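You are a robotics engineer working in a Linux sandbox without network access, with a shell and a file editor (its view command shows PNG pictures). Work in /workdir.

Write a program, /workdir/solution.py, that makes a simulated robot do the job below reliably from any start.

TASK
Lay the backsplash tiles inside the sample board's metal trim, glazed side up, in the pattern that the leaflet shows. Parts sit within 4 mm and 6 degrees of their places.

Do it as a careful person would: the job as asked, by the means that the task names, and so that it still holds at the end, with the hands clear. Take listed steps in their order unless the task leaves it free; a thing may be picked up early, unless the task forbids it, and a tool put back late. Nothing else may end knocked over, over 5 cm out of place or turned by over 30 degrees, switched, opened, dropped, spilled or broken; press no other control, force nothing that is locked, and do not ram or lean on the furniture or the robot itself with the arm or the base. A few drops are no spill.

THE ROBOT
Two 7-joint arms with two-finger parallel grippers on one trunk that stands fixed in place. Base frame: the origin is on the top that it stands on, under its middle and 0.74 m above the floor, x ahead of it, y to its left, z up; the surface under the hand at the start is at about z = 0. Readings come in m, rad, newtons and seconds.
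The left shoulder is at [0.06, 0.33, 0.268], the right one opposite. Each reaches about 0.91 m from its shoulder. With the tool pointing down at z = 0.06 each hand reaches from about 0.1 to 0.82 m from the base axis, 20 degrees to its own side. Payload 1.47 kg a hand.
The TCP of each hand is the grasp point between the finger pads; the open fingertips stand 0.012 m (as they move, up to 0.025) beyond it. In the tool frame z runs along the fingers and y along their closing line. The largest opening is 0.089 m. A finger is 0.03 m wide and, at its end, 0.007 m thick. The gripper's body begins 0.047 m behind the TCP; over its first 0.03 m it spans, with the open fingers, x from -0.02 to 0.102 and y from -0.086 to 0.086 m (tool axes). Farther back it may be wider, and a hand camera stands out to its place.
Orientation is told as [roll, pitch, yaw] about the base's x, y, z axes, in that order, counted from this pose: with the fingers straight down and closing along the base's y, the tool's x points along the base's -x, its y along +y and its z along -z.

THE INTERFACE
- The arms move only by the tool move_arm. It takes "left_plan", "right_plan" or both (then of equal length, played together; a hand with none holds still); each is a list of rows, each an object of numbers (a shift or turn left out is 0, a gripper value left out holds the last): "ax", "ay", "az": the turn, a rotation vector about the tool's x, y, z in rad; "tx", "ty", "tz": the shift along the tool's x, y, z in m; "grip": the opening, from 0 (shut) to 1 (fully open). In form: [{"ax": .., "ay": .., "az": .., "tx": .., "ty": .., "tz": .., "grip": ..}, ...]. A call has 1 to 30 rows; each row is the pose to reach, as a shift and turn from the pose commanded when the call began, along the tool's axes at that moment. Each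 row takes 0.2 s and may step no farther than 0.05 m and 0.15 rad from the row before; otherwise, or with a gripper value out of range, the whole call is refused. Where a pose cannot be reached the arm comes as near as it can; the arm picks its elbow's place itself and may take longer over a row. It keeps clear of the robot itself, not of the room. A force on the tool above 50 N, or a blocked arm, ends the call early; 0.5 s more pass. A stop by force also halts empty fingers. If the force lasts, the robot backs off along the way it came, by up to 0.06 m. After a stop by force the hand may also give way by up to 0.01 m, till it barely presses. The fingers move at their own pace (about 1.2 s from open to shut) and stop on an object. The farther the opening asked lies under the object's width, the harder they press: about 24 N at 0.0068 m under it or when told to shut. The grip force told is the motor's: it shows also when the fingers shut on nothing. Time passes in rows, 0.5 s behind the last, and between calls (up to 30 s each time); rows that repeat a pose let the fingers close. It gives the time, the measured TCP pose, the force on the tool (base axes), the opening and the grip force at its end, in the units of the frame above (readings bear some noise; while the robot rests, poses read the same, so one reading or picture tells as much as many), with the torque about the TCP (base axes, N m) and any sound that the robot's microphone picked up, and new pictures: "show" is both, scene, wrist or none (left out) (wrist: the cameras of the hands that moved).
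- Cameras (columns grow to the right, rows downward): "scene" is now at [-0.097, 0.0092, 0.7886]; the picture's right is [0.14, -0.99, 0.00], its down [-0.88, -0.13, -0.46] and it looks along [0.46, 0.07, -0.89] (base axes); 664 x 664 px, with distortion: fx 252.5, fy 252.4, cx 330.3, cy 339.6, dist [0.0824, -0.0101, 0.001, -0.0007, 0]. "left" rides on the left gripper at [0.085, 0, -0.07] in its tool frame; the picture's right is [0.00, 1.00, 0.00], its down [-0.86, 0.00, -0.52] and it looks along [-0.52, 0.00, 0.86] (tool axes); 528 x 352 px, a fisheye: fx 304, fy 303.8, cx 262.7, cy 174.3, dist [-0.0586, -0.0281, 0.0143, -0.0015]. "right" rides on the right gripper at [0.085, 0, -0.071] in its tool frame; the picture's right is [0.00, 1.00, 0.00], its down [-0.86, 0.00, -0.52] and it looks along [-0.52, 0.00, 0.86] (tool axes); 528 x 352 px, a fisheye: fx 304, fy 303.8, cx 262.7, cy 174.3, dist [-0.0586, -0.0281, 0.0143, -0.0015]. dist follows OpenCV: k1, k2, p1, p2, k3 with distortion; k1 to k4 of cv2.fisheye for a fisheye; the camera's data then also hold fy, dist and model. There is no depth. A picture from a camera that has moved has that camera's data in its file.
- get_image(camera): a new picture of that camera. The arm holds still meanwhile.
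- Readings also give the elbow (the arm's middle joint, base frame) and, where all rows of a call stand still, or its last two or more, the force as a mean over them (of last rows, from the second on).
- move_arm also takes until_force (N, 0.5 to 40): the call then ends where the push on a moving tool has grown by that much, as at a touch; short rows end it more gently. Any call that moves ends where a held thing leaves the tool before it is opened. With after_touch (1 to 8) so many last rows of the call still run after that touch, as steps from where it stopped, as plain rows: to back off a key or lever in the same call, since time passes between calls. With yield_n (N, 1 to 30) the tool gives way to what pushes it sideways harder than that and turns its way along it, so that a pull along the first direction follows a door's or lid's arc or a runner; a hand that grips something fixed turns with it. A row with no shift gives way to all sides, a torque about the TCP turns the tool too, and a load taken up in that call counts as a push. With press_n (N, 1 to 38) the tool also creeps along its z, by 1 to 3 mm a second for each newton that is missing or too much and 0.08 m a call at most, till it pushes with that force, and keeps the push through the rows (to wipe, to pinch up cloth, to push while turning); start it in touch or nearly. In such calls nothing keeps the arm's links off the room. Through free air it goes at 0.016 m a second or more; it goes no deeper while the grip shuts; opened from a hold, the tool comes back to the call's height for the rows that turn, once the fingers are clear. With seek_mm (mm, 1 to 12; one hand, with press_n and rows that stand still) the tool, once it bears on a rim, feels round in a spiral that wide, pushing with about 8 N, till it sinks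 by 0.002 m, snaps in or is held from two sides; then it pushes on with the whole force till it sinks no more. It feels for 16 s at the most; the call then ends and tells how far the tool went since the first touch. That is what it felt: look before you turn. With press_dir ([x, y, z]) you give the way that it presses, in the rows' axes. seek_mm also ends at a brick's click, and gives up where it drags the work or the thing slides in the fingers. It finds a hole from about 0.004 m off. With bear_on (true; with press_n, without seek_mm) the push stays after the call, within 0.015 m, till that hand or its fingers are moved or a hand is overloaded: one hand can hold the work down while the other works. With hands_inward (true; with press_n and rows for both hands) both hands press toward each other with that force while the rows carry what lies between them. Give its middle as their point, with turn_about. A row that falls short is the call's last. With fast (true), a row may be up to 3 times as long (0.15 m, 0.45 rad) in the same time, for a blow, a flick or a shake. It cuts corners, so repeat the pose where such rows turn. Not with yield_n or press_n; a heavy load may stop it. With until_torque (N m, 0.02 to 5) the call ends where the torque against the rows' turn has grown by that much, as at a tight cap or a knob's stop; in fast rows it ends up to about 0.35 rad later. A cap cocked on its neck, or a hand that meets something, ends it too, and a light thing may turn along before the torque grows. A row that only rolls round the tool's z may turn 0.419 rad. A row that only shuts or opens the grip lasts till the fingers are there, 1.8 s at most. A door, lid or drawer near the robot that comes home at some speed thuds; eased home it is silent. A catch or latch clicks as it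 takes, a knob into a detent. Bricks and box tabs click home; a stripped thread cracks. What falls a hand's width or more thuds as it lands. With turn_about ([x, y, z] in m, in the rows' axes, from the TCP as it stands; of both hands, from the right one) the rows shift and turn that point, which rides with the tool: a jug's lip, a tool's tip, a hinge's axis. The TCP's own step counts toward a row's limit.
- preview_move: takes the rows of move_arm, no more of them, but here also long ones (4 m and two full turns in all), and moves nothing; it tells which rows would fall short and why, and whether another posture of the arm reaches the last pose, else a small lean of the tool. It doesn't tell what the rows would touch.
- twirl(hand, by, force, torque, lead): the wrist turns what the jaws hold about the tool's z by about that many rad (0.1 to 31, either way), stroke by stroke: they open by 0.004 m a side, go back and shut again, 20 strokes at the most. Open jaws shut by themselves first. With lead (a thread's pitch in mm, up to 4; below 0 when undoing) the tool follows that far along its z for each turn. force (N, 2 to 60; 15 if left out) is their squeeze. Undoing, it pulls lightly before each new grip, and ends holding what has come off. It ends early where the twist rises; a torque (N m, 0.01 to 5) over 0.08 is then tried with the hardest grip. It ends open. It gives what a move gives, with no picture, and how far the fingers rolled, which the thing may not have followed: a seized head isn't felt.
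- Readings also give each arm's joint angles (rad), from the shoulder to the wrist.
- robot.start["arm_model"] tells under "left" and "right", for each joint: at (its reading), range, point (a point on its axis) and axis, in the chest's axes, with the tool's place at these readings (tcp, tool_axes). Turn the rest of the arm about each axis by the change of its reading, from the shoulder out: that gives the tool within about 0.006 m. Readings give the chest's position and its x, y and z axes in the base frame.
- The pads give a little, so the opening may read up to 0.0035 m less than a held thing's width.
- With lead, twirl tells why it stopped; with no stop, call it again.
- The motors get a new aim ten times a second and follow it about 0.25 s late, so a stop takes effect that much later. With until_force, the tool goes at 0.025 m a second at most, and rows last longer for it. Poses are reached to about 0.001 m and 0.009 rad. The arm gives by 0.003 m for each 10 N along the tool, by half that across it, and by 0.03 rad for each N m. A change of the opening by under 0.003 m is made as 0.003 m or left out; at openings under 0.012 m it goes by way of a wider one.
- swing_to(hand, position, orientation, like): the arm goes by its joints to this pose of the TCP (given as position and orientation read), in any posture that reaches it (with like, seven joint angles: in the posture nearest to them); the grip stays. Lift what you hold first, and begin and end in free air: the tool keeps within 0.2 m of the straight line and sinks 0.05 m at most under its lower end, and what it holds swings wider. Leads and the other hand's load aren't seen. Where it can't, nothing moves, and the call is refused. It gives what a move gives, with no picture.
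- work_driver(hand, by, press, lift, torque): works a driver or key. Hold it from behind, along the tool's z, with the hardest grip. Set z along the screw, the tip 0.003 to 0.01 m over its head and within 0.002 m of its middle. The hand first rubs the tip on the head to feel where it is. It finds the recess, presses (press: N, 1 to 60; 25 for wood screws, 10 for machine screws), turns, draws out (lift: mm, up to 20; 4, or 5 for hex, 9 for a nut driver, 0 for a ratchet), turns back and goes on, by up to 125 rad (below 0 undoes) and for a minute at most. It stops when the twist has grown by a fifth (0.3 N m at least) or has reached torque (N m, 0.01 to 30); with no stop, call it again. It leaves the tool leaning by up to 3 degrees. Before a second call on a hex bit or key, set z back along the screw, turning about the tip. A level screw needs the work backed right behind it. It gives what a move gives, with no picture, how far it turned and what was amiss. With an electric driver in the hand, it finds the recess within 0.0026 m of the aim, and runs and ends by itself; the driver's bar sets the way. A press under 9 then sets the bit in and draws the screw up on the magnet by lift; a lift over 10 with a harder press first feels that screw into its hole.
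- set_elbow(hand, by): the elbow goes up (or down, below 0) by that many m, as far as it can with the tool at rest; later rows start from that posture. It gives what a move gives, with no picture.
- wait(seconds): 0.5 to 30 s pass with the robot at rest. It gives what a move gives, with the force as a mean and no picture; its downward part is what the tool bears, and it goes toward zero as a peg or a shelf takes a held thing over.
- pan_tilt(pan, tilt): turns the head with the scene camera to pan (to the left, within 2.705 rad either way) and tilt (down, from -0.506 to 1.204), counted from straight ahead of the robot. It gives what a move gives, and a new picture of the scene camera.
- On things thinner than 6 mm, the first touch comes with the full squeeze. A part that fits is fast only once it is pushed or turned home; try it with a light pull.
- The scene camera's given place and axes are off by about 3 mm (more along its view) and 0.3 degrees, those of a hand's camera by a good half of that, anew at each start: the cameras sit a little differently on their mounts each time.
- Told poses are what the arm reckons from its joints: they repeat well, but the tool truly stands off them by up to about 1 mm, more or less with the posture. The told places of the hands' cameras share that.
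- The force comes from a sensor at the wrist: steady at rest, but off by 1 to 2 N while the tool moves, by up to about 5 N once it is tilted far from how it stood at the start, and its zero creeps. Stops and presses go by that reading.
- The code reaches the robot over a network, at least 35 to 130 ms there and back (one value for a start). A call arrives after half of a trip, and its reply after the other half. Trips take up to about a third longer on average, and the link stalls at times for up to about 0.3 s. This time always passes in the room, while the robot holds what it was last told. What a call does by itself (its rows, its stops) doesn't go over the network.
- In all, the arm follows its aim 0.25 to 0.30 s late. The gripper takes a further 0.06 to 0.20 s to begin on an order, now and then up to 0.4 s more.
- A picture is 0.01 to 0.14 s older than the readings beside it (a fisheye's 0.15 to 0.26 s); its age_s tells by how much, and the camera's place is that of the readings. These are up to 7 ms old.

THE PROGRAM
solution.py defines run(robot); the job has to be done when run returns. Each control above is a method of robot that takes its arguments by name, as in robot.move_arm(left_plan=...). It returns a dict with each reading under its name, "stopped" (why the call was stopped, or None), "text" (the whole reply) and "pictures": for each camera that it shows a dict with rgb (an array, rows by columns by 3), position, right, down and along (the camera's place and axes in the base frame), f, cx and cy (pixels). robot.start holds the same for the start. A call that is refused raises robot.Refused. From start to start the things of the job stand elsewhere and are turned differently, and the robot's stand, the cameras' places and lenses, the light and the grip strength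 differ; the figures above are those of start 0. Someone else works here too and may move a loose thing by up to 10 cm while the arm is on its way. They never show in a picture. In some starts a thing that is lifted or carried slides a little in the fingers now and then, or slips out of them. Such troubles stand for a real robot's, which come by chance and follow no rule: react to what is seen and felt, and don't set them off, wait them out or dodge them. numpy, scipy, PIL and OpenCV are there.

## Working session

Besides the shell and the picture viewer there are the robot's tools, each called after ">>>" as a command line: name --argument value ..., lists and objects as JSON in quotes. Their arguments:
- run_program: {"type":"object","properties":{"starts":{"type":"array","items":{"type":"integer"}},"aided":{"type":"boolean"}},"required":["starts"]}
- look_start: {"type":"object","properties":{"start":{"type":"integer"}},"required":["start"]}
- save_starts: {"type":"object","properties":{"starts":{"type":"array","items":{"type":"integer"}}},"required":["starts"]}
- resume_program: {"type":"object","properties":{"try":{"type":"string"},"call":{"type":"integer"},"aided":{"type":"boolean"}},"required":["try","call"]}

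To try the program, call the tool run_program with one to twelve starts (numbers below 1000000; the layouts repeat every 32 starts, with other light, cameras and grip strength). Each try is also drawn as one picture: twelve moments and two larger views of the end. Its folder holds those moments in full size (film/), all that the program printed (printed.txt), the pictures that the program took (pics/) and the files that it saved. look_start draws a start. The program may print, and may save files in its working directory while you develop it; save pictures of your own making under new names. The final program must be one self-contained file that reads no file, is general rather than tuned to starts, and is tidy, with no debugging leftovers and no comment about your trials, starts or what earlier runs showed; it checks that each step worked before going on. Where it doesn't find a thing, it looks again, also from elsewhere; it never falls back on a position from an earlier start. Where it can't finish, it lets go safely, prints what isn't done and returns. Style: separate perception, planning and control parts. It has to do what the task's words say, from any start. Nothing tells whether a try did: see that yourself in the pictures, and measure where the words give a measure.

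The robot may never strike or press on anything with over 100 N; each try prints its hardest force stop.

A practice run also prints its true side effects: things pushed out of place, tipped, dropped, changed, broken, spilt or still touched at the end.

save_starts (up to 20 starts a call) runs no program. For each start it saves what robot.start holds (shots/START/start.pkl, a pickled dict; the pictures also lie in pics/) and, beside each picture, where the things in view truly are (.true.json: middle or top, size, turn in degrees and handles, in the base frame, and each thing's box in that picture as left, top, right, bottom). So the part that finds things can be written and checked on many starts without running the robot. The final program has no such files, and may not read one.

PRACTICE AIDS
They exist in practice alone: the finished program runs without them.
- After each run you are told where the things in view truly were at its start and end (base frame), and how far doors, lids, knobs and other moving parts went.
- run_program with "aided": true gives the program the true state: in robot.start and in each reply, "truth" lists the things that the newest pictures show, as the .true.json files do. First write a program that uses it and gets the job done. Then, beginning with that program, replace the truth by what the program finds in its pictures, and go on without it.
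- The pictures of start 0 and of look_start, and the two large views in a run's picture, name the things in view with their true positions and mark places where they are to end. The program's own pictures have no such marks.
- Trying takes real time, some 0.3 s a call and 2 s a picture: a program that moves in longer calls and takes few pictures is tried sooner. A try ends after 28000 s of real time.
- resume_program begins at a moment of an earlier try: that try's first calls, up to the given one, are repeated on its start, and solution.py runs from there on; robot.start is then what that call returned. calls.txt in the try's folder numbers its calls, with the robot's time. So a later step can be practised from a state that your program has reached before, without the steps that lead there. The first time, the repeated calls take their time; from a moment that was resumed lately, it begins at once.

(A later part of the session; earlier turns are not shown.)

>>> run_program --starts '[0]' --aided true

```text
start 0: the program ran to its end; ended at 31 s after 31 calls; force stops 0; side effects: none; picture: runs/003_start0/film.png
truly, at the start (base frame, m): tile sample board middle [0.276, 0.047, 0.015], turned 178.0 degrees; angled tile middle [0.375, -0.184, 0.006], turned -20.0 degrees; angled tile middle [0.535, 0.438, 0.006], turned -91.0 degrees; liner tile middle [0.264, -0.367, 0.006], turned -92.0 degrees; mini subway tile middle [0.232, 0.308, 0.006], turned -126.0 degrees; mini subway tile middle [0.243, -0.222, 0.006], turned -87.0 degrees; flower tile middle [0.516, 0.342, 0.006], turned -92.0 degrees; mini subway tile middle [0.408, 0.296, 0.006], turned 129.0 degrees; mini subway tile middle [0.481, -0.161, 0.006], turned 26.0 degrees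; liner tile middle [0.439, 0.557, 0.006], turned -136.0 degrees; angled tile middle [0.444, -0.333, 0.006], turned -36.0 degrees; angled tile middle [0.17, 0.431, 0.006], turned -72.0 degrees; leaflet middle [0.667, 0.072, 0.133], turned -90.0 degrees
truly, at the end (base frame, m): tile sample board middle [0.276, 0.047, 0.015], turned 178.0 degrees; angled tile middle [0.375, -0.184, 0.006], turned -20.0 degrees; angled tile middle [0.535, 0.438, 0.006], turned -91.0 degrees; liner tile middle [0.264, -0.367, 0.006], turned -92.0 degrees; mini subway tile middle [0.232, 0.308, 0.006], turned -126.0 degrees; mini subway tile middle [0.243, -0.222, 0.006], turned -87.0 degrees; flower tile middle [0.516, 0.342, 0.006], turned -92.0 degrees; mini subway tile middle [0.408, 0.296, 0.006], turned 129.0 degrees; mini subway tile middle [0.481, -0.161, 0.006], turned 26.0 degrees; liner tile middle [0.439, 0.557, 0.006], turned -136.0 degrees; angled tile middle [0.444, -0.333, 0.006], turned -36.0 degrees; angled tile middle [0.17, 0.431, 0.006], turned -72.0 degrees
xes: [[1.0, 0.0, 0.0], [0.0, 1.0, 0.0], [0.0, 0.0, 1.0]]
head pan, tilt: [0.145, 1.093]
time_s: 25.5
left_position: [0.3006, 0.5498, 0.3497]
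left_orientation: [0.002, 0.0, 0.0]
left_wrist_force: [0.3, -0.2, -0.2]
left_wrist_torque: [0.03, 0.04, 0.0]
left_grip_width: 0.0887
left_grasp_force: 0.0
left_joint angles: [-0.761, -0.513, 0.016, 2.171, 0.007, 1.484, 2.393]
left_elbow: [-0.011, 0.262, 0.5491]
right_position: [0.4003, 0.1014, 0.0608]
right_orientation: [-0.002, 0.005, 0.004]
right_wrist_force: [0.1, 0.0, 0.3]
right_wrist_torque: [0.01, 0.01, -0.01]
right_grip_width: 0.0887
right_grasp_force: 0.1
right_joint angles: [0.607, 0.508, 0.321, 1.895, -0.216, 0.778, -2.098]
right_elbow: [0.203, -0.21, 0.5]
right joints allow a turn about the tool's z of: [5.934, -1.396]
chest position: [-0.0001, 0.0, 0.268]
chest axes: [[1.0, 0.0, 0.0], [0.0, 1.0, 0.0], [0.0, 0.0, 1.0]]
head pan, tilt: [0.145, 1.093]
time_s: 29.9
left_position: [0.3007, 0.5497, 0.3497]
left_orientation: [0.0, 0.0, 0.0]
left_wrist_force: [0.1, 0.1, 0.1]
left_wrist_torque: [0.0, 0.01, -0.01]
left_grip_width: 0.0887
left_grasp_force: 0.1
left_joint angles: [-0.761, -0.513, 0.016, 2.171, 0.007, 1.484, 2.393]
left_elbow: [-0.011, 0.262, 0.5491]
right_position: [0.296, -0.5505, 0.3477]
right_orientation: [0.005, -0.002, 0.002]
right_wrist_force: [0.2, -0.1, -0.3]
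right_wrist_torque: [0.01, 0.02, 0.0]
right_grip_width: 0.0887
right_grasp_force: 0.0
right_joint angles: [0.953, -1.267, -0.763, 2.08, -0.829, 2.04, -2.932]
right_elbow: [-0.066, -0.5701, 0.3921]
right joints allow a turn about the tool's z of: [6.283, -0.524]
chest position: [-0.0001, -0.0001, 0.268]
chest axes: [[1.0, 0.0, 0.0], [0.0, 1.0, 0.0], [0.0, 0.0, 1.0]]
head pan, tilt: [0.145, 1.093]
time_s: 31.1
left_position: [0.3007, 0.5498, 0.3496]
left_orientation: [0.0, 0.0, 0.0]
left_wrist_force: [0.0, -0.2, 0.0]
left_wrist_torque: [0.03, 0.0, 0.0]
left_grip_width: 0.0887
left_grasp_force: 0.1
left_joint angles: [-0.761, -0.513, 0.016, 2.171, 0.007, 1.484, 2.393]
left_elbow: [-0.011, 0.262, 0.5491]
right_position: [0.2961, -0.5502, 0.3479]
right_orientation: [0.0, -0.003, -0.002]
right_wrist_force: [0.1, 0.0, 0.0]
right_wrist_torque: [0.01, 0.01, 0.01]
right_grip_width: 0.0887
right_grasp_force: 0.1
right_joint angles: [0.951, -1.265, -0.761, 2.084, -0.831, 2.039, -2.929]
right_elbow: [-0.066, -0.5692, 0.392]
chest position: [-0.0001, 0.0, 0.268]
chest axes: [[1.0, 0.0, 0.0], [0.0, 1.0, 0.0], [0.0, 0.0, 1.0]]
head pan, tilt: [0.0, 1.0]
```

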